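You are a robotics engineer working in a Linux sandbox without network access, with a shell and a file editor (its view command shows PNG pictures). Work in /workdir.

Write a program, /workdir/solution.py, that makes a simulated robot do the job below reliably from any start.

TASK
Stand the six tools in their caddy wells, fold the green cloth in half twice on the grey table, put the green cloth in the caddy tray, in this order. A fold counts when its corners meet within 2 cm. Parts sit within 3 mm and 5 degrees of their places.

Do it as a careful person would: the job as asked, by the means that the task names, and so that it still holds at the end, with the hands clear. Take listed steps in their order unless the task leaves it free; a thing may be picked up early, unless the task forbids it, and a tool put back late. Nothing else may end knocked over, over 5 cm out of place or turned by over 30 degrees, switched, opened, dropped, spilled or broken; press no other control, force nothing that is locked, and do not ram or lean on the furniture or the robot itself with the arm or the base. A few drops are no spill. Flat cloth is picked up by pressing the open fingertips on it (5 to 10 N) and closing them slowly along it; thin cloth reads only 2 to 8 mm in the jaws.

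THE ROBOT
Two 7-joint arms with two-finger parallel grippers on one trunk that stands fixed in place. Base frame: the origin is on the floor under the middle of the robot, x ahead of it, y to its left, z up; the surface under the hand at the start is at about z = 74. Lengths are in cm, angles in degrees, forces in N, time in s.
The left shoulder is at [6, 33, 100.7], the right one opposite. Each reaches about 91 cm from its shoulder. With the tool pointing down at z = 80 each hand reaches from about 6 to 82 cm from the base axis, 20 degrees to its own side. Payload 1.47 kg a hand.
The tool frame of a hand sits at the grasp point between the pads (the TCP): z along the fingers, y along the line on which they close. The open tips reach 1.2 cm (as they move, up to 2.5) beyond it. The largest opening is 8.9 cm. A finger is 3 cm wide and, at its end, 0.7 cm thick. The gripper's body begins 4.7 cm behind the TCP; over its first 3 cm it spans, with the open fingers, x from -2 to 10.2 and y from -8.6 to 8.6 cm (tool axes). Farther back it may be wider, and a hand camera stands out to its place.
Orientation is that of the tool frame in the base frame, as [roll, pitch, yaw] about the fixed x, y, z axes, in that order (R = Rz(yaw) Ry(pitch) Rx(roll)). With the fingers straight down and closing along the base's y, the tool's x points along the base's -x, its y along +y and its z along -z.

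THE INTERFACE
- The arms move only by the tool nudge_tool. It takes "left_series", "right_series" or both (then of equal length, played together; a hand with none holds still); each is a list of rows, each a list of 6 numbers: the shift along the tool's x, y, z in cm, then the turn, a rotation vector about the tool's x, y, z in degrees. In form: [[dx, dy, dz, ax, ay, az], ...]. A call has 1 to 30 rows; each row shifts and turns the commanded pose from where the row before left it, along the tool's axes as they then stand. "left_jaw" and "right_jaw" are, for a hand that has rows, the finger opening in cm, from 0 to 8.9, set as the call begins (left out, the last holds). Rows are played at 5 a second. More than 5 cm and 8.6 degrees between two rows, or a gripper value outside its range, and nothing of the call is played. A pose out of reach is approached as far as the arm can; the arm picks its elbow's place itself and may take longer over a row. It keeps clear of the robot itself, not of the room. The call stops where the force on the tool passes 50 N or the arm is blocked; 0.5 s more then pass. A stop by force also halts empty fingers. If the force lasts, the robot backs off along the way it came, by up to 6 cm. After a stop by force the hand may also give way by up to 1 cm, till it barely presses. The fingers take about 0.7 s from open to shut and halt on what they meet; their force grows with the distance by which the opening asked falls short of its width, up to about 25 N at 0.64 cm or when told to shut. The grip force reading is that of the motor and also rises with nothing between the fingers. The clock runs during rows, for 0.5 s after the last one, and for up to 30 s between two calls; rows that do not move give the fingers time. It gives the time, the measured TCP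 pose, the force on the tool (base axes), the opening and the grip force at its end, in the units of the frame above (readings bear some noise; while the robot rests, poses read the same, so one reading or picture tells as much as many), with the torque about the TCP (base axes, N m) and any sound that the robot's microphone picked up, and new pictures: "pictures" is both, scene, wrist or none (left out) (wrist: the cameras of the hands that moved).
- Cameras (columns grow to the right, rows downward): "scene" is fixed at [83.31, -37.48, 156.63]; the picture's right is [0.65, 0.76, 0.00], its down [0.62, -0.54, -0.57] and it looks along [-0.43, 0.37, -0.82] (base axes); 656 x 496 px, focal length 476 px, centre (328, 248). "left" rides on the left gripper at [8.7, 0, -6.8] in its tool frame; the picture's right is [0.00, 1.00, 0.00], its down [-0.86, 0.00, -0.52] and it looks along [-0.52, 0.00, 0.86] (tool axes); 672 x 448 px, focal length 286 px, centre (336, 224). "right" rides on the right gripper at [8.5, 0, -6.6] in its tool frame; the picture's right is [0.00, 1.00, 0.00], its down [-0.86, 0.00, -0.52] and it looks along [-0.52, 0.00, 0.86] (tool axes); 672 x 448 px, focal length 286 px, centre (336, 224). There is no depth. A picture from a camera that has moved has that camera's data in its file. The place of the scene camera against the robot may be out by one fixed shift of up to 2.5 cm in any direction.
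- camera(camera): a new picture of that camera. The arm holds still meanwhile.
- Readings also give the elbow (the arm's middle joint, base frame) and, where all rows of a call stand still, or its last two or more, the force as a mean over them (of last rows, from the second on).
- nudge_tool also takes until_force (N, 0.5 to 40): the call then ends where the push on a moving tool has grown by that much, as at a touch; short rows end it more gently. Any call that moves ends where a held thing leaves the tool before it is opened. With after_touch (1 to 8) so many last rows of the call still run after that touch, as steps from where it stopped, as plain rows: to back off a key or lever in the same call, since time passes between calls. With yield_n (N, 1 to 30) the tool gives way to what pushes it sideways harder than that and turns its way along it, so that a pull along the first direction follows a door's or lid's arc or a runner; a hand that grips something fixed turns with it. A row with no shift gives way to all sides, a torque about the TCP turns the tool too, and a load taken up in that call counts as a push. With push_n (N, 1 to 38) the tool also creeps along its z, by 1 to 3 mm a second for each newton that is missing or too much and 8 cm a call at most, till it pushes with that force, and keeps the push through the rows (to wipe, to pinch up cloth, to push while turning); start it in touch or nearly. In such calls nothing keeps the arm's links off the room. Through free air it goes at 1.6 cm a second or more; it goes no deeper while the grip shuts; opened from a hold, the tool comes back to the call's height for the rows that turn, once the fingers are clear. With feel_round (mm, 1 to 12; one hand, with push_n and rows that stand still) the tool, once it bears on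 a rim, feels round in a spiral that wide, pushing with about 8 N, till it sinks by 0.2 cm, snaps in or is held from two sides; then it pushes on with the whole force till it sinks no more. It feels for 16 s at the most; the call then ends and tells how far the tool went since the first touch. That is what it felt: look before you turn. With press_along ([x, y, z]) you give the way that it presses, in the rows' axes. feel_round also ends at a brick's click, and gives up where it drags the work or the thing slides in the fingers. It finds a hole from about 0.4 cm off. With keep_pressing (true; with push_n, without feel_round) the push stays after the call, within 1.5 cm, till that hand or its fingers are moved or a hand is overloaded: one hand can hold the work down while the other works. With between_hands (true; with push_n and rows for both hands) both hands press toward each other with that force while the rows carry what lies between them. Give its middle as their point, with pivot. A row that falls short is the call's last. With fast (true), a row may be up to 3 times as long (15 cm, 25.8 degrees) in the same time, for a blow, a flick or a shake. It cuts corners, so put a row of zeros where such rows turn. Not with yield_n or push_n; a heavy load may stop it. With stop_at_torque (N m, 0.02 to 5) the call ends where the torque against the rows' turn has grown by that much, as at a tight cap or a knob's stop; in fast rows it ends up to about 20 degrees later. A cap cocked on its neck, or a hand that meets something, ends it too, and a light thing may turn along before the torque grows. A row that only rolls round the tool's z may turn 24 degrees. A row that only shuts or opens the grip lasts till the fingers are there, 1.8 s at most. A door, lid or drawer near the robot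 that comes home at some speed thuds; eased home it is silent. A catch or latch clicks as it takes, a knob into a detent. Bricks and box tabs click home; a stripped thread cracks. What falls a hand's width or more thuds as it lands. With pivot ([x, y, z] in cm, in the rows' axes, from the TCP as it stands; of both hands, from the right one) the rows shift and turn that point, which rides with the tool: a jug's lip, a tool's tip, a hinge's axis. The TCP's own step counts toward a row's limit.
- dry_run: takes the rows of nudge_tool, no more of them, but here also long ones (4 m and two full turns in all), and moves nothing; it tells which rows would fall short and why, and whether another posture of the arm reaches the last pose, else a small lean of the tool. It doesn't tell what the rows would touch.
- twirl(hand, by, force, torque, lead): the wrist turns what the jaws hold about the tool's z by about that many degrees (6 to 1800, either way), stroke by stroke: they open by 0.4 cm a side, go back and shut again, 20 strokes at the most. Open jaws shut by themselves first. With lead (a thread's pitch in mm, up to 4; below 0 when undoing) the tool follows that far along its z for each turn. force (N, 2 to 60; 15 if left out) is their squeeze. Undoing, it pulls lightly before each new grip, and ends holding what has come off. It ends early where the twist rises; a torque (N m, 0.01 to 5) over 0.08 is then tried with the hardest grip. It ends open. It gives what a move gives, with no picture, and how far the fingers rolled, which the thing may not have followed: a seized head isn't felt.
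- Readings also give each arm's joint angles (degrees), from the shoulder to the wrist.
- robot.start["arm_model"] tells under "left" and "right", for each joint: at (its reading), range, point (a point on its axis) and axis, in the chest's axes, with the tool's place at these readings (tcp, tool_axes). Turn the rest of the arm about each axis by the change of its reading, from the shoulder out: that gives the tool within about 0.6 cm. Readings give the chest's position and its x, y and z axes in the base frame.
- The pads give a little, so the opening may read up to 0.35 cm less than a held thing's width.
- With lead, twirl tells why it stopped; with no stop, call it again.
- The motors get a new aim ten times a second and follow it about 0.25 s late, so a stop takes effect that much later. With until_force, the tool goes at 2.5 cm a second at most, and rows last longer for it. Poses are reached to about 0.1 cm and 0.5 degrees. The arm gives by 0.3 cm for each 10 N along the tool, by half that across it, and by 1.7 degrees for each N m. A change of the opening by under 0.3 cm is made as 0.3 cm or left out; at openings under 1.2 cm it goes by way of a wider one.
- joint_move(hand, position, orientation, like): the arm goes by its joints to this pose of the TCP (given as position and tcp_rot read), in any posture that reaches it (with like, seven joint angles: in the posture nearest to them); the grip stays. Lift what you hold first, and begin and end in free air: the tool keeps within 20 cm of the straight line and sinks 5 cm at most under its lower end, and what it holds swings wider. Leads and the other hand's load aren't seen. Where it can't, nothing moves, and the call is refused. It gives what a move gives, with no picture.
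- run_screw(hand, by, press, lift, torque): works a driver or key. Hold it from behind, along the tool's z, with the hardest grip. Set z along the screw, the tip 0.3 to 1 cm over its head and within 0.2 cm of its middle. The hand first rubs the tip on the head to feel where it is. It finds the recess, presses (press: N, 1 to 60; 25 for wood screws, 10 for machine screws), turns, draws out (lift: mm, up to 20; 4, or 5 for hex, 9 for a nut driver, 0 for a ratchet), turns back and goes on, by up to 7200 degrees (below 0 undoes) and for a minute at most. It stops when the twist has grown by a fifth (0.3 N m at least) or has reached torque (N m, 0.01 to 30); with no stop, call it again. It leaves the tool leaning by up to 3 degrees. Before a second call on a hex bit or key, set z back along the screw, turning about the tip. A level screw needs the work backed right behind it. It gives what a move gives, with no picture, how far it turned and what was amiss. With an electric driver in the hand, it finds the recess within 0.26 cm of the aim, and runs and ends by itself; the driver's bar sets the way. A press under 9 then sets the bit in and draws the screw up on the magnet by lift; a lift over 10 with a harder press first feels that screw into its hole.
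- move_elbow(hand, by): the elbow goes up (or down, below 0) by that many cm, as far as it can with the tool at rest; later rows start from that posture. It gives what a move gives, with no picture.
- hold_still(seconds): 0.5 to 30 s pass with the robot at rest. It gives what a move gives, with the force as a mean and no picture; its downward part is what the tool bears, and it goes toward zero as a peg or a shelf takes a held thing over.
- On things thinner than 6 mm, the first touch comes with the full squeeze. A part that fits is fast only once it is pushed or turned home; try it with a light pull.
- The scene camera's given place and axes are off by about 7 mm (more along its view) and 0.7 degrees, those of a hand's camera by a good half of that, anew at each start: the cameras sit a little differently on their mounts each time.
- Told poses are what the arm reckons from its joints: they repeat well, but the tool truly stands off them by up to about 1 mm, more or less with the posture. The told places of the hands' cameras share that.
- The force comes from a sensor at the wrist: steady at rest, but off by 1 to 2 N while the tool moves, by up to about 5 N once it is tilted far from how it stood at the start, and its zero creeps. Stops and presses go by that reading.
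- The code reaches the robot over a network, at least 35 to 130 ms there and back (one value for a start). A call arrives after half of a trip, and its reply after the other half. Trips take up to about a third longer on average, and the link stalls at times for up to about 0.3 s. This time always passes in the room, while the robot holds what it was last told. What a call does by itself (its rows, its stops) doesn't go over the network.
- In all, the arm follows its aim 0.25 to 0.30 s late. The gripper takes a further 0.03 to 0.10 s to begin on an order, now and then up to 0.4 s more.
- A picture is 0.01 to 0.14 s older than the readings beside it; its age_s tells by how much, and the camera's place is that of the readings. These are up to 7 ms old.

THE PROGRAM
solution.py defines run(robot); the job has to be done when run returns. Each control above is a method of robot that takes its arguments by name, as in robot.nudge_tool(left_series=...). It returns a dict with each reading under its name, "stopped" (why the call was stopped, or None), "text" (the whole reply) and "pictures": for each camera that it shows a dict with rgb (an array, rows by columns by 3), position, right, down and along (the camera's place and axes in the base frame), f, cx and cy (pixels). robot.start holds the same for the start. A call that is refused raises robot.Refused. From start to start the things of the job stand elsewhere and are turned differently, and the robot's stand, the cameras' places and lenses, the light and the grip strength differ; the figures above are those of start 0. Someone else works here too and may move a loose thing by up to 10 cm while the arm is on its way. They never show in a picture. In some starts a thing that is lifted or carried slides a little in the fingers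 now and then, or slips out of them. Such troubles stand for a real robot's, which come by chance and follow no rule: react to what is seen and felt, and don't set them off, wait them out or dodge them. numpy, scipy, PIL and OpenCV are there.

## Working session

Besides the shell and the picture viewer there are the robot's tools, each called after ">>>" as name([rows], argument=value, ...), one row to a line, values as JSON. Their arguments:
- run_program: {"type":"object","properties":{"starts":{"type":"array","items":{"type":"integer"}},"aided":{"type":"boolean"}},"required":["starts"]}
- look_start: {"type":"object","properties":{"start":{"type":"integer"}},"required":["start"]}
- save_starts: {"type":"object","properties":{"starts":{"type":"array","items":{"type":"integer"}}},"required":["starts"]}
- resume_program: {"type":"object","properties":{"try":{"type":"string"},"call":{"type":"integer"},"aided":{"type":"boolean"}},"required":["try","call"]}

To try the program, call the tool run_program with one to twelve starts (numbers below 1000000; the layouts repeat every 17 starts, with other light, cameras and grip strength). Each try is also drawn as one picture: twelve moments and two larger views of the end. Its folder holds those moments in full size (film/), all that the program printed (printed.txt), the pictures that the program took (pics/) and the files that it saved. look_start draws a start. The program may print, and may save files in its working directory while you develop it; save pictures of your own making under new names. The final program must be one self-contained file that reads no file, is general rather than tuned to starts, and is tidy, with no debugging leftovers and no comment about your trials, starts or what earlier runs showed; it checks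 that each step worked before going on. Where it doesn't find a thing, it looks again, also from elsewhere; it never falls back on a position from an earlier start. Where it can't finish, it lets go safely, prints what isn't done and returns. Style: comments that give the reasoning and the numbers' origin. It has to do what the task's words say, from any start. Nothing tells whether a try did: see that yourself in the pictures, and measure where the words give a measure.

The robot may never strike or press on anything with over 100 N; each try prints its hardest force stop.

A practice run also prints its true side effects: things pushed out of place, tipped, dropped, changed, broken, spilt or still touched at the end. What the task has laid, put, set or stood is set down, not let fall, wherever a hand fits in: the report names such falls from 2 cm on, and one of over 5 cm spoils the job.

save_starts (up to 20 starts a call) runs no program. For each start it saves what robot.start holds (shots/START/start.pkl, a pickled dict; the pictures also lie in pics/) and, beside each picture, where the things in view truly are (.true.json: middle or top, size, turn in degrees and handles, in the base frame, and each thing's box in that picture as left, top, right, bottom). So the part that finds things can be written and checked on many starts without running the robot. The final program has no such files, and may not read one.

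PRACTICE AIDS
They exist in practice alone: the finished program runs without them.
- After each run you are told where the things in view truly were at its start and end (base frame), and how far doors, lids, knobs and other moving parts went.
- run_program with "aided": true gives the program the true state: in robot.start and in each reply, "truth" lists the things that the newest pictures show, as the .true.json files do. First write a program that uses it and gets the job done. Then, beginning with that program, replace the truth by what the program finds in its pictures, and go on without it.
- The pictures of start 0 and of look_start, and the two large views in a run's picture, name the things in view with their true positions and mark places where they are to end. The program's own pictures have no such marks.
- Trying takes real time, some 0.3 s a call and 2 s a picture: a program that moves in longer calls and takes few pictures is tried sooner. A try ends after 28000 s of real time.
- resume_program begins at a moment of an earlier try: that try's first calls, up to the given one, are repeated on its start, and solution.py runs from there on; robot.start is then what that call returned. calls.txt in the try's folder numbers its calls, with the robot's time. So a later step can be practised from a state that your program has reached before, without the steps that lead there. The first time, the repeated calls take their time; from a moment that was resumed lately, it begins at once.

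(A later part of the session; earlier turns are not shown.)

>>> run_program(starts=[300,301,302,303,304,305,306,307,308,309,310,311])

```text
start 300: the program ran to its end; ended at 687 s after 269 calls; force stops 0; side effects: none; picture: runs/053_start300/film.png
truly, at the start (base frame, cm): putty pot middle [41.2, 14.5, 76.9], turned 105.0 degrees; lens fluid bottle middle [42.5, 7.6, 77.4], turned 105.0 degrees; air blower middle [50.9, 12.9, 79.8], turned 105.0 degrees; red lens brush middle [53.0, 6.8, 78.8], turned 105.0 degrees; screen spray middle [48.7, 19.3, 79.5], turned 105.0 degrees; swab tube middle [44.8, 2.7, 78.5], turned 105.0 degrees; green cloth middle [42.4, -24.7, 75.7], its own corners [[51.2, -17.4, 74.2], [42.1, -21.3, 74.1], [31.2, -32.2, 74.1], [48.6, -29.1, 74.1]], 20% lying open; grey table top [58.5, -42.2, 74.0], turned -90.0 degrees; caddy tray top [46.4, 11.2, 74.4], turned 105.0 degrees; cleaning caddy middle [41.6, 10.0, 75.2], turned 105.0 degrees; thumb nut middle [46.3, 39.2, 83.6], turned -90.0 degrees; scrap tray middle [48.5, 30.5, 75.2], turned -90.0 degrees; battery cell middle [46.3, 42.1, 78.1], turned -90.0 degrees; contact lid middle [46.3, 45.5, 82.2], turned -90.0 degrees; cell frame middle [46.3, 45.5, 81.0], turned -90.0 degrees; scorched cell middle [46.3, 44.4, 78.1], turned -90.0 degrees
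truly, at the end (base frame, cm): putty pot middle [28.2, 12.8, 76.9], turned 105.0 degrees; lens fluid bottle middle [36.3, 2.0, 77.4], turned 67.0 degrees; air blower middle [30.0, 6.5, 79.8], turned 105.0 degrees; red lens brush middle [34.8, 7.8, 78.8], turned 105.0 degrees; screen spray middle [31.5, 0.7, 79.5], turned 105.0 degrees; swab tube middle [33.1, 13.9, 78.5], turned 104.0 degrees; green cloth middle [46.7, 10.9, 74.8], its own corners [[41.3, 1.7, 74.6], [41.6, 1.4, 74.5], [41.0, 2.3, 75.4], [41.2, 1.7, 75.3]], 26% lying open; caddy tray top [46.4, 11.2, 74.4], turned 105.0 degrees; thumb nut middle [46.3, 39.2, 83.6], turned -90.0 degrees; thumb nut middle [46.3, 51.8, 83.6], turned -90.0 degrees; contact lid middle [46.3, 45.5, 82.2], turned -90.0 degrees; cell frame middle [46.3, 45.5, 81.0], turned -90.0 degrees; scorched cell middle [46.3, 44.4, 78.1], turned -90.0 degrees; battery cell middle [46.3, 46.6, 78.1], turned -90.0 degrees; battery cell middle [46.3, 42.1, 78.1], turned -90.0 degrees; battery cell middle [46.3, 48.9, 78.1], turned -90.0 degrees
Done.

start 301: the program ran to its end; ended at 586 s after 228 calls; force stops 0; side effects: none; picture: runs/053_start301/film.png
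truly, at the start (base frame, cm): putty pot middle [45.7, 4.8, 76.9], turned 11.0 degrees; lens fluid bottle middle [38.8, 3.9, 77.4], turned 11.0 degrees; air blower middle [43.6, -4.8, 79.8], turned 11.0 degrees; red lens brush middle [37.3, -6.6, 78.8], turned 11.0 degrees; screen spray middle [50.0, -3.0, 79.5], turned 11.0 degrees; swab tube middle [33.8, 1.9, 78.5], turned 11.0 degrees; green cloth middle [50.1, -30.1, 75.6], its own corners [[53.5, -19.9, 74.1], [48.6, -26.8, 74.1], [41.5, -42.5, 74.1], [57.3, -30.8, 74.1]], 21% lying open; grey table top [63.5, -42.2, 74.0], turned -90.0 degrees; caddy tray top [42.1, -0.2, 74.4], turned 11.0 degrees; cleaning caddy middle [41.1, 4.7, 75.2], turned 11.0 degrees; scrap tray middle [53.5, 30.5, 75.2], turned -90.0 degrees; battery cell middle [51.3, 42.1, 78.1], turned -90.0 degrees
truly, at the end (base frame, cm): putty pot middle [44.5, 17.9, 76.9], turned 11.0 degrees; lens fluid bottle middle [33.4, 10.5, 77.4], turned -34.0 degrees; air blower middle [38.2, 16.6, 79.8], turned 11.0 degrees; red lens brush middle [39.3, 11.6, 78.8], turned 9.0 degrees; screen spray middle [32.4, 15.4, 79.5], turned 12.0 degrees; swab tube middle [45.6, 12.9, 78.5], turned 11.0 degrees; green cloth middle [42.3, 0.5, 74.8], its own corners [[48.1, 9.7, 75.0], [48.5, 8.7, 75.5], [48.7, 8.3, 75.8], [47.8, 10.0, 74.5]], 26% lying open; grey table top [63.5, -42.2, 74.0], turned -90.0 degrees; caddy tray top [42.1, -0.2, 74.4], turned 11.0 degrees; thumb nut middle [51.3, 39.2, 83.6], turned -90.0 degrees; contact lid middle [51.3, 45.5, 82.2], turned -90.0 degrees; cell frame middle [51.3, 45.5, 81.0], turned -90.0 degrees; powerpack base middle [51.3, 45.5, 79.0], turned -90.0 degrees; cell stand middle [51.3, 60.5, 75.1],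 turned -90.0 degrees; scrap tray middle [53.5, 30.5, 75.2], turned -90.0 degrees
Done.

start 302: the program ran to its end; ended at 932 s after 350 calls; force stops 0; side effects: none; picture: runs/053_start302/film.png
truly, at the start (base frame, cm): putty pot middle [37.7, 6.9, 76.9], turned 159.0 degrees; lens fluid bottle middle [44.1, 3.9, 77.4], turned 159.0 degrees; air blower middle [44.8, 13.8, 79.8], turned 159.0 degrees; red lens brush middle [51.0, 11.9, 78.8], turned 159.0 degrees; screen spray middle [38.3, 15.8, 79.5], turned 159.0 degrees; swab tube middle [49.4, 2.9, 78.5], turned 159.0 degrees; green cloth middle [34.7, -22.5, 75.9], its own corners [[43.0, -15.4, 74.5], [32.5, -19.7, 74.1], [26.1, -32.0, 74.1], [43.0, -21.2, 74.1]], 23% lying open; grey table top [58.5, -42.2, 74.0], turned -90.0 degrees; caddy tray top [43.5, 9.2, 74.4], turned 159.0 degrees; cleaning caddy middle [41.6, 4.5, 75.2], turned 159.0 degrees; thumb nut middle [46.3, 39.2, 83.6], turned -90.0 degrees; scrap tray middle [48.5, 30.5, 75.2], turned -90.0 degrees; contact lid middle [46.3, 45.5, 82.2], turned -90.0 degrees; cell frame middle [46.3, 45.5, 81.0], turned -90.0 degrees; powerpack base middle [46.3, 45.5, 79.0], turned -90.0 degrees; orange t-shirt middle [83.7, -42.9, 78.4], its own corners (two of the hem, then the upper outer ends) [[74.3, -43.7, 74.3], [84.7, -41.1, 74.2], [75.6, -55.8, 75.2], [76.8, -37.0, 74.1]], the middle of its top edge [94.7, -46.1, 74.5], 12% lying open
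truly, at the end (base frame, cm): putty pot middle [31.6, -4.7, 76.9], turned 158.0 degrees; lens fluid bottle middle [45.0, -4.6, 77.4], turned -163.0 degrees; air blower middle [37.6, -7.0, 79.8], turned 137.0 degrees; red lens brush middle [39.5, -2.3, 78.8], turned 159.0 degrees; screen spray middle [43.2, -9.3, 79.5], turned 159.0 degrees; swab tube middle [33.5, 0.1, 78.5], turned 159.0 degrees; green cloth middle [43.8, 9.0, 74.8], its own corners [[48.4, -0.7, 74.7], [47.8, -1.0, 74.9], [47.5, -0.9, 75.3], [48.2, -0.7, 74.5]], 26% lying open; grey table top [58.5, -42.2, 74.0], turned -90.0 degrees; caddy tray top [43.5, 9.1, 74.4], turned 158.0 degrees; cell frame middle [46.3, 45.5, 81.0], turned -90.0 degrees; powerpack base middle [46.3, 45.5, 79.0], turned -90.0 degrees; scrap tray middle [48.5, 30.5, 75.2], turned -90.0 degrees
Done.

start 303: the program ran to its end; ended at 527 s after 201 calls; force stops 0; side effects: none; picture: runs/053_start303/film.png
truly, at the start (base frame, cm): putty pot middle [39.5, 12.1, 76.9], turned -164.0 degrees; lens fluid bottle middle [46.3, 13.6, 77.4], turned -164.0 degrees; air blower middle [40.8, 21.8, 79.8], turned -164.0 degrees; red lens brush middle [46.9, 24.1, 78.8], turned -164.0 degrees; screen spray middle [34.5, 19.5, 79.5], turned -164.0 degrees; swab tube middle [51.1, 16.0, 78.5], turned -164.0 degrees; green cloth middle [43.7, -20.5, 75.6], its own corners [[49.2, -10.2, 74.1], [41.9, -16.2, 74.1], [32.9, -29.9, 74.1], [48.7, -23.2, 74.4]], 26% lying open; grey table top [63.5, -37.2, 74.0], turned -90.0 degrees; caddy tray top [42.6, 17.4, 74.4], turned -164.0 degrees; cleaning caddy middle [44.0, 12.6, 75.2], turned -164.0 degrees; thumb nut middle [51.3, 44.2, 83.6], turned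 -90.0 degrees; scrap tray middle [53.5, 35.5, 75.2], turned -90.0 degrees
truly, at the end (base frame, cm): putty pot middle [41.7, -0.7, 76.9], turned -164.0 degrees; lens fluid bottle middle [52.2, 7.5, 77.4], turned -126.0 degrees; air blower middle [47.8, 1.0, 79.8], turned -164.0 degrees; red lens brush middle [46.5, 5.9, 78.8], turned -164.0 degrees; screen spray middle [53.6, 2.6, 79.5], turned -163.0 degrees; swab tube middle [40.3, 4.1, 78.5], turned -164.0 degrees; green cloth middle [42.9, 17.7, 74.8], its own corners [[51.9, 12.4, 74.7], [52.1, 12.0, 74.8], [51.9, 12.1, 75.7], [51.7, 12.5, 74.5]], 26% lying open; grey table top [63.5, -37.2, 74.0], turned -90.0 degrees; caddy tray top [42.6, 17.4, 74.4], turned -164.0 degrees; thumb nut middle [51.3, 44.2, 83.6], turned -90.0 degrees; contact lid middle [51.3, 50.5, 82.2], turned -90.0 degrees; thumb nut middle [51.3, 56.8, 83.6], turned -90.0 degrees; cell frame middle [51.3, 50.5, 81.0], turned -90.0 degrees; powerpack base middle [51.3, 50.5, 79.0], turned -90.0 degrees; scrap tray middle [53.5, 35.5, 75.2], turned -90.0 degrees; cell stand middle [51.3, 65.5, 75.1], turned -90.0 degrees
Done.

start 304: the program ran to its end; ended at 557 s after 205 calls; force stops 0; side effects: none; picture: runs/053_start304/film.png
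truly, at the start (base frame, cm): putty pot middle [38.6, 13.5, 76.9], turned -125.0 degrees; lens fluid bottle middle [43.1, 18.9, 77.4], turned -125.0 degrees; air blower middle [33.5, 21.9, 79.8], turned -125.0 degrees; red lens brush middle [36.9, 27.5, 78.8], turned -125.0 degrees; screen spray middle [30.1, 16.1, 79.5], turned -125.0 degrees; swab tube middle [45.3, 23.8, 78.5], turned -125.0 degrees; green cloth middle [43.9, -19.5, 75.5], its own corners [[51.0, -10.1, 74.1], [42.5, -16.4, 74.1], [33.3, -31.0, 74.1], [53.4, -23.3, 74.1]], 27% lying open; grey table top [58.5, -32.2, 74.0], turned -90.0 degrees; caddy tray top [37.8, 19.5, 74.4], turned -125.0 degrees; cleaning caddy middle [41.9, 16.7, 75.2], turned -125.0 degrees; thumb nut middle [46.3, 49.2, 83.6], turned -90.0 degrees; scrap tray middle [48.5, 40.5, 75.2], turned -90.0 degrees; contact lid middle [46.3, 55.5, 82.2], turned -90.0 degrees; cell frame middle [46.3, 55.5, 81.0], turned -90.0 degrees
truly, at the end (base frame, cm): putty pot middle [48.4, 4.9, 76.9], turned -125.0 degrees; lens fluid bottle middle [51.5, 17.9, 77.4], turned -95.0 degrees; air blower middle [52.0, 10.2, 79.8], turned -125.0 degrees; red lens brush middle [48.0, 13.1, 78.8], turned -125.0 degrees; screen spray middle [55.6, 15.1, 79.5], turned -124.0 degrees; swab tube middle [44.4, 7.8, 78.5], turned -125.0 degrees; green cloth middle [38.6, 20.1, 74.8], its own corners [[49.2, 22.6, 74.7], [49.2, 21.7, 74.7], [48.9, 21.3, 75.8], [48.6, 22.8, 74.5]], 26% lying open; grey table top [58.5, -32.2, 74.0], turned -90.0 degrees; caddy tray top [37.8, 19.6, 74.4], turned -125.0 degrees; thumb nut middle [46.3, 49.2, 83.6], turned -90.0 degrees; contact lid middle [46.3, 55.5, 82.2], turned -90.0 degrees; cell frame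 middle [46.3, 55.5, 81.0], turned -90.0 degrees; thumb nut middle [46.3, 61.8, 83.6], turned -90.0 degrees; powerpack base middle [46.3, 55.5, 79.0], turned -90.0 degrees; scrap tray middle [48.5, 40.5, 75.2], turned -90.0 degrees; cell stand middle [46.3, 70.5, 75.1], turned -90.0 degrees
Done.

start 305: the program ran to its end; ended at 1201 s after 480 calls; force stops 0; side effects: none; picture: runs/053_start305/film.png
truly, at the start (base frame, cm): putty pot middle [42.4, 9.6, 76.9], turned -129.0 degrees; lens fluid bottle middle [47.1, 14.7, 77.4], turned -129.0 degrees; air blower middle [37.8, 18.3, 79.8], turned -129.0 degrees; red lens brush middle [41.5, 23.7, 78.8], turned -129.0 degrees; screen spray middle [34.0, 12.8, 79.5], turned -129.0 degrees; swab tube middle [49.6, 19.5, 78.5], turned -129.0 degrees; green cloth middle [47.5, -25.3, 75.9], its own corners [[53.0, -15.9, 74.1], [44.0, -21.2, 74.1], [37.8, -35.0, 74.1], [50.9, -25.6, 74.1]], 20% lying open; grey table top [63.5, -37.2, 74.0], turned -90.0 degrees; caddy tray top [41.9, 15.7, 74.4], turned -129.0 degrees; cleaning caddy middle [45.8, 12.6, 75.2], turned -129.0 degrees; thumb nut middle [51.3, 44.2, 83.6], turned -90.0 degrees; scrap tray middle [53.5, 35.5, 75.2], turned -90.0 degrees; battery cell middle [51.3, 47.1, 78.1], turned -90.0 degrees; contact lid middle [51.3, 50.5, 82.2], turned -90.0 degrees; cell frame middle [51.3, 50.5, 81.0], turned -90.0 degrees; scorched cell middle [51.3, 49.4, 78.1], turned -90.0 degrees
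truly, at the end (base frame, cm): putty pot middle [51.7, 0.2, 76.9], turned -129.0 degrees; lens fluid bottle middle [55.5, 13.1, 77.4], turned -106.0 degrees; air blower middle [55.7, 5.3, 79.8], turned -129.0 degrees; red lens brush middle [51.7, 8.4, 78.8], turned -129.0 degrees; screen spray middle [59.4, 10.0, 79.5], turned -129.0 degrees; swab tube middle [47.7, 3.4, 78.5], turned -129.0 degrees; green cloth middle [43.1, 15.4, 74.9], its own corners [[53.6, 16.5, 74.8], [53.3, 15.7, 74.9], [53.8, 17.3, 75.2], [52.4, 16.0, 76.1]], 26% lying open; grey table top [63.5, -37.2, 74.0], turned -90.0 degrees; caddy tray top [42.0, 15.7, 74.4], turned -129.0 degrees; thumb nut middle [51.3, 44.2, 83.6], turned -90.0 degrees; contact lid middle [51.3, 50.5, 82.2], turned -90.0 degrees; cell frame middle [51.3, 50.5, 81.0], turned -90.0 degrees; powerpack base middle [51.3, 50.5, 79.0], turned -90.0 degrees; scrap tray middle [53.5, 35.5, 75.2], turned -90.0 degrees; cell stand middle [51.3, 65.5, 75.1], turned -90.0 degrees
Done.

start 306: the program ran to its end; ended at 555 s after 202 calls; force stops 0; side effects: none; picture: runs/053_start306/film.png
truly, at the start (base frame, cm): putty pot middle [41.5, 10.2, 76.9], turned -91.0 degrees; lens fluid bottle middle [42.1, 17.2, 77.4], turned -91.0 degrees; air blower middle [32.6, 14.3, 79.8], turned -91.0 degrees; red lens brush middle [32.2, 20.8, 78.8], turned -91.0 degrees; screen spray middle [33.0, 7.6, 79.5], turned -91.0 degrees; swab tube middle [41.2, 22.5, 78.5], turned -91.0 degrees; green cloth middle [52.0, -23.1, 75.6], its own corners [[56.9, -13.6, 74.1], [49.6, -18.9, 74.1], [45.6, -36.6, 74.1], [61.5, -19.9, 74.1]], 27% lying open; grey table top [63.5, -37.2, 74.0], turned -90.0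 degrees; caddy tray top [37.4, 14.8, 74.4], turned -91.0 degrees; cleaning caddy middle [42.4, 14.7, 75.2], turned -91.0 degrees; thumb nut middle [51.3, 44.2, 83.6], turned -90.0 degrees; scrap tray middle [53.5, 35.5, 75.2], turned -90.0 degrees; battery cell middle [51.3, 47.1, 78.1], turned -90.0 degrees; contact lid middle [51.3, 50.5, 82.2], turned -90.0 degrees; cell frame middle [51.3, 50.5, 81.0], turned -90.0 degrees; scorched cell middle [51.3, 49.4, 78.1], turned -90.0 degrees
truly, at the end (base frame, cm): putty pot middle [54.4, 8.6, 76.9], turned -91.0 degrees; lens fluid bottle middle [49.5, 21.0, 77.4], turned -120.0 degrees; air blower middle [54.5, 15.0, 79.8], turned -91.0 degrees; red lens brush middle [49.5, 15.1, 78.8], turned -91.0 degrees; screen spray middle [54.5, 21.0, 79.5], turned -91.0 degrees; swab tube middle [49.4, 8.7, 78.5], turned -91.0 degrees; green cloth middle [38.1, 15.8, 74.8], its own corners [[45.7, 23.1, 74.8], [45.7, 22.8, 75.0], [45.8, 22.6, 75.3], [45.6, 23.2, 74.5]], 26% lying open; grey table top [63.5, -37.2, 74.0], turned -90.0 degrees; caddy tray top [37.3, 14.8, 74.4], turned -91.0 degrees; thumb nut middle [51.3, 44.2, 83.6], turned -90.0 degrees; contact lid middle [51.3, 50.5, 82.2], turned -90.0 degrees; thumb nut middle [51.3, 56.8, 83.6], turned -90.0 degrees; cell frame middle [51.3, 50.5, 81.0], turned -90.0 degrees; powerpack base middle [51.3, 50.5, 79.0], turned -90.0 degrees; scrap tray middle [53.5, 35.5, 75.2], turned -90.0 degrees; new cell middle [51.3, 65.5, 77.7], turned -90.0 degrees
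Done.

start 307: the program ran to its end; ended at 1358 s after 542 calls; force stops 0; side effects: none; picture: runs/053_start307/film.png
truly, at the start (base frame, cm): putty pot middle [45.2, 3.5, 76.9], turned 52.0 degrees; lens fluid bottle middle [40.5, -1.7, 77.4], turned 52.0 degrees; air blower middle [49.8, -5.2, 79.8], turned 52.0 degrees; red lens brush middle [46.2, -10.6, 78.8], turned 52.0 degrees; screen spray middle [53.5, 0.4, 79.5], turned 52.0 degrees; swab tube middle [38.0, -6.5, 78.5], turned 52.0 degrees; green cloth middle [36.2, -38.8, 76.1], its own corners [[42.7, -30.0, 74.1], [33.1, -36.1, 74.1], [27.5, -49.4, 74.1], [42.8, -38.8, 74.2]], 19% lying open; grey table top [58.5, -47.2, 74.0], turned -90.0 degrees; caddy tray top [45.7, -2.7, 74.4], turned 52.0 degrees; cleaning caddy middle [41.8, 0.4, 75.2], turned 52.0 degrees; scrap tray middle [48.5, 25.5, 75.2], turned -90.0 degrees; contact lid middle [46.3, 40.5, 82.2], turned -90.0 degrees; cell frame middle [46.3, 40.5, 81.0], turned -90.0 degrees
truly, at the end (base frame, cm): putty pot middle [35.9, 12.7, 76.9], turned 52.0 degrees; lens fluid bottle middle [32.1, -0.2, 77.4], turned 82.0 degrees; air blower middle [31.8, 7.6, 79.8], turned 52.0 degrees; red lens brush middle [35.9, 4.5, 78.8], turned 52.0 degrees; screen spray middle [28.2, 2.9, 79.5], turned 52.0 degrees; swab tube middle [39.8, 9.5, 78.5], turned 52.0 degrees; green cloth middle [45.7, -2.1, 74.9], its own corners [[35.2, -4.0, 75.5], [35.4, -3.5, 75.4], [34.9, -3.8, 74.5], [36.0, -2.9, 75.8]], 26% lying open; caddy tray top [45.7, -2.6, 74.4], turned 52.0 degrees; thumb nut middle [46.3, 46.8, 83.6], turned -90.0 degrees; contact lid middle [46.3, 40.5, 82.2], turned -90.0 degrees; thumb nut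 middle [46.3, 34.2, 83.6], turned -90.0 degrees; cell frame middle [46.3, 40.5, 81.0], turned -90.0 degrees; new cell middle [46.3, 55.5, 77.7], turned -90.0 degrees; powerpack base middle [46.3, 40.5, 79.0], turned -90.0 degrees; cell stand middle [46.3, 55.5, 75.1], turned -90.0 degrees; scrap tray middle [48.5, 25.5, 75.2], turned -90.0 degrees
Done.

start 308: the program ran to its end; ended at 584 s after 217 calls; force stops 0; side effects: none; picture: runs/053_start308/film.png
truly, at the start (base frame, cm): putty pot middle [38.2, 14.7, 76.9], turned 87.0 degrees; lens fluid bottle middle [37.2, 7.7, 77.4], turned 87.0 degrees; air blower middle [46.9, 10.1, 79.8], turned 87.0 degrees; red lens brush middle [47.0, 3.6, 78.8], turned 87.0 degrees; screen spray middle [46.8, 16.8, 79.5], turned 87.0 degrees; swab tube middle [37.9, 2.4, 78.5], turned 87.0 degrees; green cloth middle [44.5, -22.7, 75.7], its own corners [[51.0, -13.9, 74.2], [42.4, -20.2, 74.1], [34.7, -29.7, 74.1], [54.2, -20.1, 74.1]], 25% lying open; grey table top [58.5, -42.2, 74.0], turned -90.0 degrees; caddy tray top [42.1, 9.9, 74.4], turned 87.0 degrees; thumb nut middle [46.3, 39.2, 83.6], turned -90.0 degrees; cleaning caddy middle [37.1, 10.2, 75.2], turned 87.0 degrees; scrap tray middle [48.5, 30.5, 75.2], turned -90.0 degrees; contact lid middle [46.3, 45.5, 82.2], turned -90.0 degrees; cell frame middle [46.3, 45.5, 81.0], turned -90.0 degrees; powerpack base middle [46.3, 45.5, 79.0], turned -90.0 degrees
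truly, at the end (base frame, cm): putty pot middle [25.3, 17.0, 76.9], turned 87.0 degrees; lens fluid bottle middle [29.5, 4.2, 77.4], turned 42.0 degrees; air blower middle [25.0, 10.5, 79.8], turned 87.0 degrees; red lens brush middle [30.0, 10.3, 78.8], turned 86.0 degrees; screen spray middle [24.5, 4.6, 79.5], turned 86.0 degrees; swab tube middle [30.2, 16.6, 78.5], turned 87.0 degrees; green cloth middle [41.9, 9.9, 74.8], its own corners [[33.9, 3.3, 74.8], [34.1, 2.7, 75.4], [34.1, 3.0, 75.7], [33.8, 2.9, 74.5]], 26% lying open; grey table top [58.5, -42.2, 74.0], turned -90.0 degrees; caddy tray top [42.1, 9.9, 74.4], turned 86.0 degrees; thumb nut middle [46.3, 39.2, 83.6], turned -90.0 degrees; thumb nut middle [46.3, 51.8, 83.6], turned -90.0 degrees; contact lid middle [46.3, 45.5, 82.2], turned -90.0 degrees; cell frame middle [46.3, 45.5, 81.0], turned -90.0 degrees; powerpack base middle [46.3, 45.5, 79.0], turned -90.0 degrees; new cell middle [46.3, 60.5, 77.7], turned -90.0 degrees; cell stand middle [46.3, 60.5, 75.1], turned -90.0 degrees
Done.

start 309: the program ran to its end; ended at 652 s after 250 calls; force stops 0; side effects: none; picture: runs/053_start309/film.png
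truly, at the start (base frame, cm): putty pot middle [44.9, 8.7, 76.9], turned 94.0 degrees; lens fluid bottle middle [44.9, 1.7, 77.4], turned 94.0 degrees; air blower middle [54.1, 5.4, 79.8], turned 94.0 degrees; red lens brush middle [55.1, -1.0, 78.8], turned 94.0 degrees; screen spray middle [53.1, 12.1, 79.5], turned 94.0 degrees; swab tube middle [46.3, -3.5, 78.5], turned 94.0 degrees; green cloth middle [39.2, -26.8, 75.6], its own corners [[46.1, -18.1, 74.1], [37.2, -22.1, 74.1], [29.3, -36.1, 74.1], [47.8, -25.8, 74.2]], 25% lying open; grey table top [58.5, -42.2, 74.0], turned -90.0 degrees; caddy tray top [49.4, 4.6, 74.4], turned 94.0 degrees; cleaning caddy middle [44.4, 4.2, 75.2], turned 94.0 degrees; thumb nut middle [46.3, 39.2, 83.6], turned -90.0 degrees; scrap tray middle [48.5, 30.5, 75.2], turned -90.0 degrees; battery cell middle [46.3, 42.1, 78.1], turned -90.0 degrees; contact lid middle [46.3, 45.5, 82.2], turned -90.0 degrees; cell frame middle [46.3, 45.5, 81.0], turned -90.0 degrees; scorched cell middle [46.3, 44.4, 78.1], turned -90.0 degrees
truly, at the end (base frame, cm): putty pot middle [31.8, 9.2, 76.9], turned 94.0 degrees; lens fluid bottle middle [37.7, -2.7, 77.4], turned 51.0 degrees; air blower middle [32.4, 2.8, 79.8], turned 95.0 degrees; red lens brush middle [37.3, 3.3, 78.8], turned 94.0 degrees; screen spray middle [32.8, -3.2, 79.5], turned 95.0 degrees; swab tube middle [36.8, 9.6, 78.5], turned 94.0 degrees; green cloth middle [49.4, 4.5, 74.8], its own corners [[42.3, -3.2, 74.6], [42.6, -3.8, 74.7], [42.4, -3.4, 75.2], [42.5, -3.7, 74.5]], 26% lying open; grey table top [58.5, -42.2, 74.0], turned -90.0 degrees; caddy tray top [49.4, 4.6, 74.4], turned 94.0 degrees; thumb nut middle [46.3, 39.2, 83.6], turned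 -90.0 degrees; contact lid middle [46.3, 45.5, 82.2], turned -90.0 degrees; cell frame middle [46.3, 45.5, 81.0], turned -90.0 degrees; powerpack base middle [46.3, 45.5, 79.0], turned -90.0 degrees; scrap tray middle [48.5, 30.5, 75.2], turned -90.0 degrees
Done.

start 310: the program ran to its end; ended at 895 s after 346 calls; force stops 0; side effects: none; picture: runs/053_start310/film.png
truly, at the start (base frame, cm): putty pot middle [38.0, -3.3, 76.9], turned -171.0 degrees; lens fluid bottle middle [45.0, -2.7, 77.4], turned -171.0 degrees; air blower middle [40.5, 6.2, 79.8], turned -171.0 degrees; red lens brush middle [46.9, 7.7, 78.8], turned -171.0 degrees; screen spray middle [34.0, 4.7, 79.5], turned -171.0 degrees; swab tube middle [50.1, -0.9, 78.5], turned -171.0 degrees; green cloth middle [44.2, -34.0, 75.8], its own corners [[51.1, -27.5, 74.1], [42.3, -30.9, 74.1], [36.5, -44.6, 74.1], [52.9, -31.3, 74.1]], 21% lying open; grey table top [63.5, -52.2, 74.0], turned -90.0 degrees; caddy tray top [41.8, 1.6, 74.4], turned -171.0 degrees; thumb nut middle [51.3, 29.2, 83.6], turned -90.0 degrees; cleaning caddy middle [42.6, -3.4, 75.2], turned -171.0 degrees; scrap tray middle [53.5, 20.5, 75.2], turned -90.0 degrees; battery cell middle [51.3, 32.1, 78.1], turned -90.0 degrees; contact lid middle [51.3, 35.5, 82.2], turned -90.0 degrees; cell frame middle [51.3, 35.5, 81.0], turned -90.0 degrees; scorched cell middle [51.3, 34.4, 78.1], turned -90.0 degrees
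truly, at the end (base frame, cm): putty pot middle [38.7, -16.3, 76.9], turned -171.0 degrees; lens fluid bottle middle [50.1, -9.5, 77.4], turned -132.0 degrees; air blower middle [45.0, -15.2, 79.8], turned -170.0 degrees; red lens brush middle [44.2, -10.4, 78.8], turned -170.0 degrees; screen spray middle [50.8, -14.3, 79.5], turned -171.0 degrees; swab tube middle [37.8, -11.5, 78.5], turned -171.0 degrees; green cloth middle [42.1, 1.2, 74.9], its own corners [[50.0, -5.4, 74.6], [50.9, -5.4, 74.6], [50.7, -5.2, 74.9], [50.2, -5.3, 74.5]], 26% lying open; grey table top [63.5, -52.2, 74.0], turned -90.0 degrees; caddy tray top [41.8, 1.6, 74.4], turned -171.0 degrees; contact lid middle [51.3, 35.5, 82.2], turned -90.0 degrees; cell frame middle [51.3, 35.5, 81.0], turned -90.0 degrees; thumb nut middle [51.3, 29.2, 83.6], turned -90.0 degrees; cell stand middle [51.3, 50.5, 75.1], turned -90.0 degrees; powerpack base middle [51.3, 35.5, 79.0], turned -90.0 degrees
Done.

start 311: the program ran to its end; ended at 539 s after 194 calls; force stops 0; side effects: none; picture: runs/053_start311/film.png
truly, at the start (base frame, cm): putty pot middle [39.1, -3.0, 76.9], turned -87.0 degrees; lens fluid bottle middle [39.3, 4.0, 77.4], turned -87.0 degrees; air blower middle [29.9, 0.6, 79.8], turned -87.0 degrees; red lens brush middle [29.1, 7.0, 78.8], turned -87.0 degrees; screen spray middle [30.7, -6.1, 79.5], turned -87.0 degrees; swab tube middle [38.1, 9.2, 78.5], turned -87.0 degrees; green cloth middle [39.4, -24.9, 76.0], its own corners [[46.9, -17.4, 74.6], [37.9, -21.9, 74.1], [34.9, -37.3, 74.1], [45.3, -22.1, 74.1]], 23% lying open; grey table top [58.5, -42.2, 74.0], turned -90.0 degrees; caddy tray top [34.7, 1.3, 74.4], turned -87.0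 degrees; cleaning caddy middle [39.7, 1.5, 75.2], turned -87.0 degrees; scrap tray middle [48.5, 30.5, 75.2], turned -90.0 degrees; thumb nut middle [46.3, 39.2, 83.6], turned -90.0 degrees; contact lid middle [46.3, 45.5, 82.2], turned -90.0 degrees; cell frame middle [46.3, 45.5, 81.0], turned -90.0 degrees
truly, at the end (base frame, cm): putty pot middle [52.0, -3.9, 76.9], turned -87.0 degrees; lens fluid bottle middle [46.5, 8.2, 77.4], turned -132.0 degrees; air blower middle [51.7, 2.5, 79.8], turned -88.0 degrees; red lens brush middle [46.7, 2.2, 78.8], turned -87.0 degrees; screen spray middle [51.4, 8.5, 79.5], turned -87.0 degrees; swab tube middle [47.0, -4.2, 78.5], turned -95.0 degrees; green cloth middle [35.0, 1.5, 74.9], its own corners [[42.2, 9.6, 75.2], [42.5, 8.6, 74.9], [42.6, 8.7, 75.8], [42.0, 9.4, 74.9]], 27% lying open; caddy tray top [34.6, 1.3, 74.4], turned -87.0 degrees; thumb nut middle [46.3, 39.2, 83.6], turned -90.0 degrees; contact lid middle [46.3, 45.5, 82.2], turned -90.0 degrees; cell frame middle [46.3, 45.5, 81.0], turned -90.0 degrees; powerpack base middle [46.3, 45.5, 79.0], turned -90.0 degrees; cell stand middle [46.3, 60.5, 75.1], turned -90.0 degrees; scrap tray middle [48.5, 30.5, 75.2], turned -90.0 degrees
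Done.
```

```bash
cd /workdir && cat > dev/judge053.py <<'EOF'
import numpy as np
W={'pot':(6.01,12.2),'bottle':(-6.42,7.2),'blower':(-0.41,12.2),'brush':(-0.41,7.2),'spray':(-6.42,12.2),'swab':(6.01,7.2)}
D={
300:((46.4,11.2,105),[(28.2,12.8),(36.3,2.0),(30,6.5),(34.8,7.8),(31.5,.7),(33.1,13.9)],(46.7,10.9),[[41.3,1.7,74.6],[41.6,1.4,74.5],[41.0,2.3,75.4],[41.2,1.7,75.3]]),
301:((42.1,-.2,11),[(44.5,17.9),(33.4,10.5),(38.2,16.6),(39.3,11.6),(32.4,15.4),(45.6,12.9)],(42.3,.5),[[48.1,9.7,75.0],[48.5,8.7,75.5],[48.7,8.3,75.8],[47.8,10.0,74.5]]),
302:((43.5,9.1,158.4),[(31.6,-4.7),(45,-4.6),(37.6,-7),(39.5,-2.3),(43.2,-9.3),(33.5,.1)],(43.8,9),[[48.4,-0.7,74.7],[47.8,-1.0,74.9],[47.5,-0.9,75.3],[48.2,-0.7,74.5]]),
303:((42.6,17.4,-164),[(41.7,-.7),(52.2,7.5),(47.8,1),(46.5,5.9),(53.6,2.6),(40.3,4.1)],(42.9,17.7),[[51.9,12.4,74.7],[52.1,12.0,74.8],[51.9,12.1,75.7],[51.7,12.5,74.5]]),
304:((37.8,19.6,-125),[(48.4,4.9),(51.5,17.9),(52,10.2),(48,13.1),(55.6,15.1),(44.4,7.8)],(38.6,20.1),[[49.2,22.6,74.7],[49.2,21.7,74.7],[48.9,21.3,75.8],[48.6,22.8,74.5]]),
305:((42,15.7,-129),[(51.7,.2),(55.5,13.1),(55.7,5.3),(51.7,8.4),(59.4,10),(47.7,3.4)],(43.1,15.4),[[53.6,16.5,74.8],[53.3,15.7,74.9],[53.8,17.3,75.2],[52.4,16.0,76.1]]),
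306:((37.3,14.8,-91),[(54.4,8.6),(49.5,21),(54.5,15),(49.5,15.1),(54.5,21),(49.4,8.7)],(38.1,15.8),[[45.7,23.1,74.8],[45.7,22.8,75.0],[45.8,22.6,75.3],[45.6,23.2,74.5]]),
307:((45.7,-2.6,52),[(35.9,12.7),(32.1,-.2),(31.8,7.6),(35.9,4.5),(28.2,2.9),(39.8,9.5)],(45.7,-2.1),[[35.2,-4.0,75.5],[35.4,-3.5,75.4],[34.9,-3.8,74.5],[36.0,-2.9,75.8]]),
308:((42.1,9.9,86.4),[(25.3,17),(29.5,4.2),(25,10.5),(30,10.3),(24.5,4.6),(30.2,16.6)],(41.9,9.9),[[33.9,3.3,74.8],[34.1,2.7,75.4],[34.1,3.0,75.7],[33.8,2.9,74.5]]),
309:((49.4,4.6,94),[(31.8,9.2),(37.7,-2.7),(32.4,2.8),(37.3,3.3),(32.8,-3.2),(36.8,9.6)],(49.4,4.5),[[42.3,-3.2,74.6],[42.6,-3.8,74.7],[42.4,-3.4,75.2],[42.5,-3.7,74.5]]),
310:((41.8,1.6,-171),[(38.7,-16.3),(50.1,-9.5),(45,-15.2),(44.2,-10.4),(50.8,-14.3),(37.8,-11.5)],(42.1,1.2),[[50.0,-5.4,74.6],[50.9,-5.4,74.6],[50.7,-5.2,74.9],[50.2,-5.3,74.5]]),
311:((34.6,1.3,-87),[(52,-3.9),(46.5,8.2),(51.7,2.5),(46.7,2.2),(51.4,8.5),(47,-4.2)],(35,1.5),[[42.2,9.6,75.2],[42.5,8.6,74.9],[42.6,8.7,75.8],[42.0,9.4,74.9]])}
for k,(tr,tools,mid,c) in D.items():
    a=np.radians(tr[2]); A=np.array([[np.cos(a),np.sin(a)],[-np.sin(a),np.cos(a)]])
    own=lambda p:(np.array(p)[...,:2]-tr[:2])@A.T
    e=[np.linalg.norm(own(t)+(0,-5)-w) for t,w in zip(tools,W.values())]
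    c=np.array(c); d=np.linalg.norm(c[:,None]-c,axis=2); d2=np.linalg.norm((c[:,None]-c)[...,:2],axis=2)
    print(k,'tool err max %.2f'%max(e),'corners 3D %.2f 2D %.2f'%(d.max(),d2.max()),'cloth mid',own(mid).round(1),'corner out %.1f'%np.abs(own(c)).max())
EOF
python3 dev/judge053.py; for r in runs/053_start*; do echo $r $(tail -1 $r/calls.txt) $(ls $r/pics | wc -l); done
```

```text
300 tool err max 0.25 corners 3D 1.41 2D 1.08 cloth mid [-0.4 -0.2] corner out 8.2
301 tool err max 0.23 corners 3D 2.32 2D 1.92 cloth mid [0.3 0.6] corner out 8.9
302 tool err max 0.15 corners 3D 1.10 2D 0.92 cloth mid [-0.3 -0. ] corner out 8.2
303 tool err max 0.18 corners 3D 1.28 2D 0.64 cloth mid [-0.4 -0.2] corner out 7.8
304 tool err max 0.18 corners 3D 2.01 2D 1.53 cloth mid [-0.9  0.4] corner out 9.0
305 tool err max 0.14 corners 3D 2.11 2D 1.91 cloth mid [-0.5  1. ] corner out 8.8
306 tool err max 0.14 corners 3D 1.02 2D 0.63 cloth mid [-1.   0.8] corner out 8.5
307 tool err max 0.15 corners 3D 1.93 2D 1.42 cloth mid [0.4 0.3] corner out 7.8
308 tool err max 0.12 corners 3D 1.24 2D 0.63 cloth mid [-0.   0.2] corner out 7.8
309 tool err max 0.23 corners 3D 0.77 2D 0.67 cloth mid [-0.1  0. ] corner out 7.9
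310 tool err max 0.16 corners 3D 0.90 2D 0.90 cloth mid [-0.2  0.4] corner out 8.3
311 tool err max 0.17 corners 3D 1.29 2D 1.04 cloth mid [-0.2  0.4] corner out 8.4
runs/053_start300 269 687.0 s nudge_tool 176
runs/053_start301 228 586.1 s nudge_tool 164
runs/053_start302 350 932.0 s nudge_tool 212
runs/053_start303 201 526.8 s nudge_tool 158
runs/053_start304 205 556.6 s nudge_tool 158
runs/053_start305 480 1200.9 s nudge_tool 262
runs/053_start306 202 554.8 s nudge_tool 158
runs/053_start307 542 1358.3 s nudge_tool 272
runs/053_start308 217 583.9 s nudge_tool 164
runs/053_start309 250 651.6 s nudge_tool 178
runs/053_start310 346 894.9 s nudge_tool 218
runs/053_start311 194 539.3 s nudge_tool 158
```

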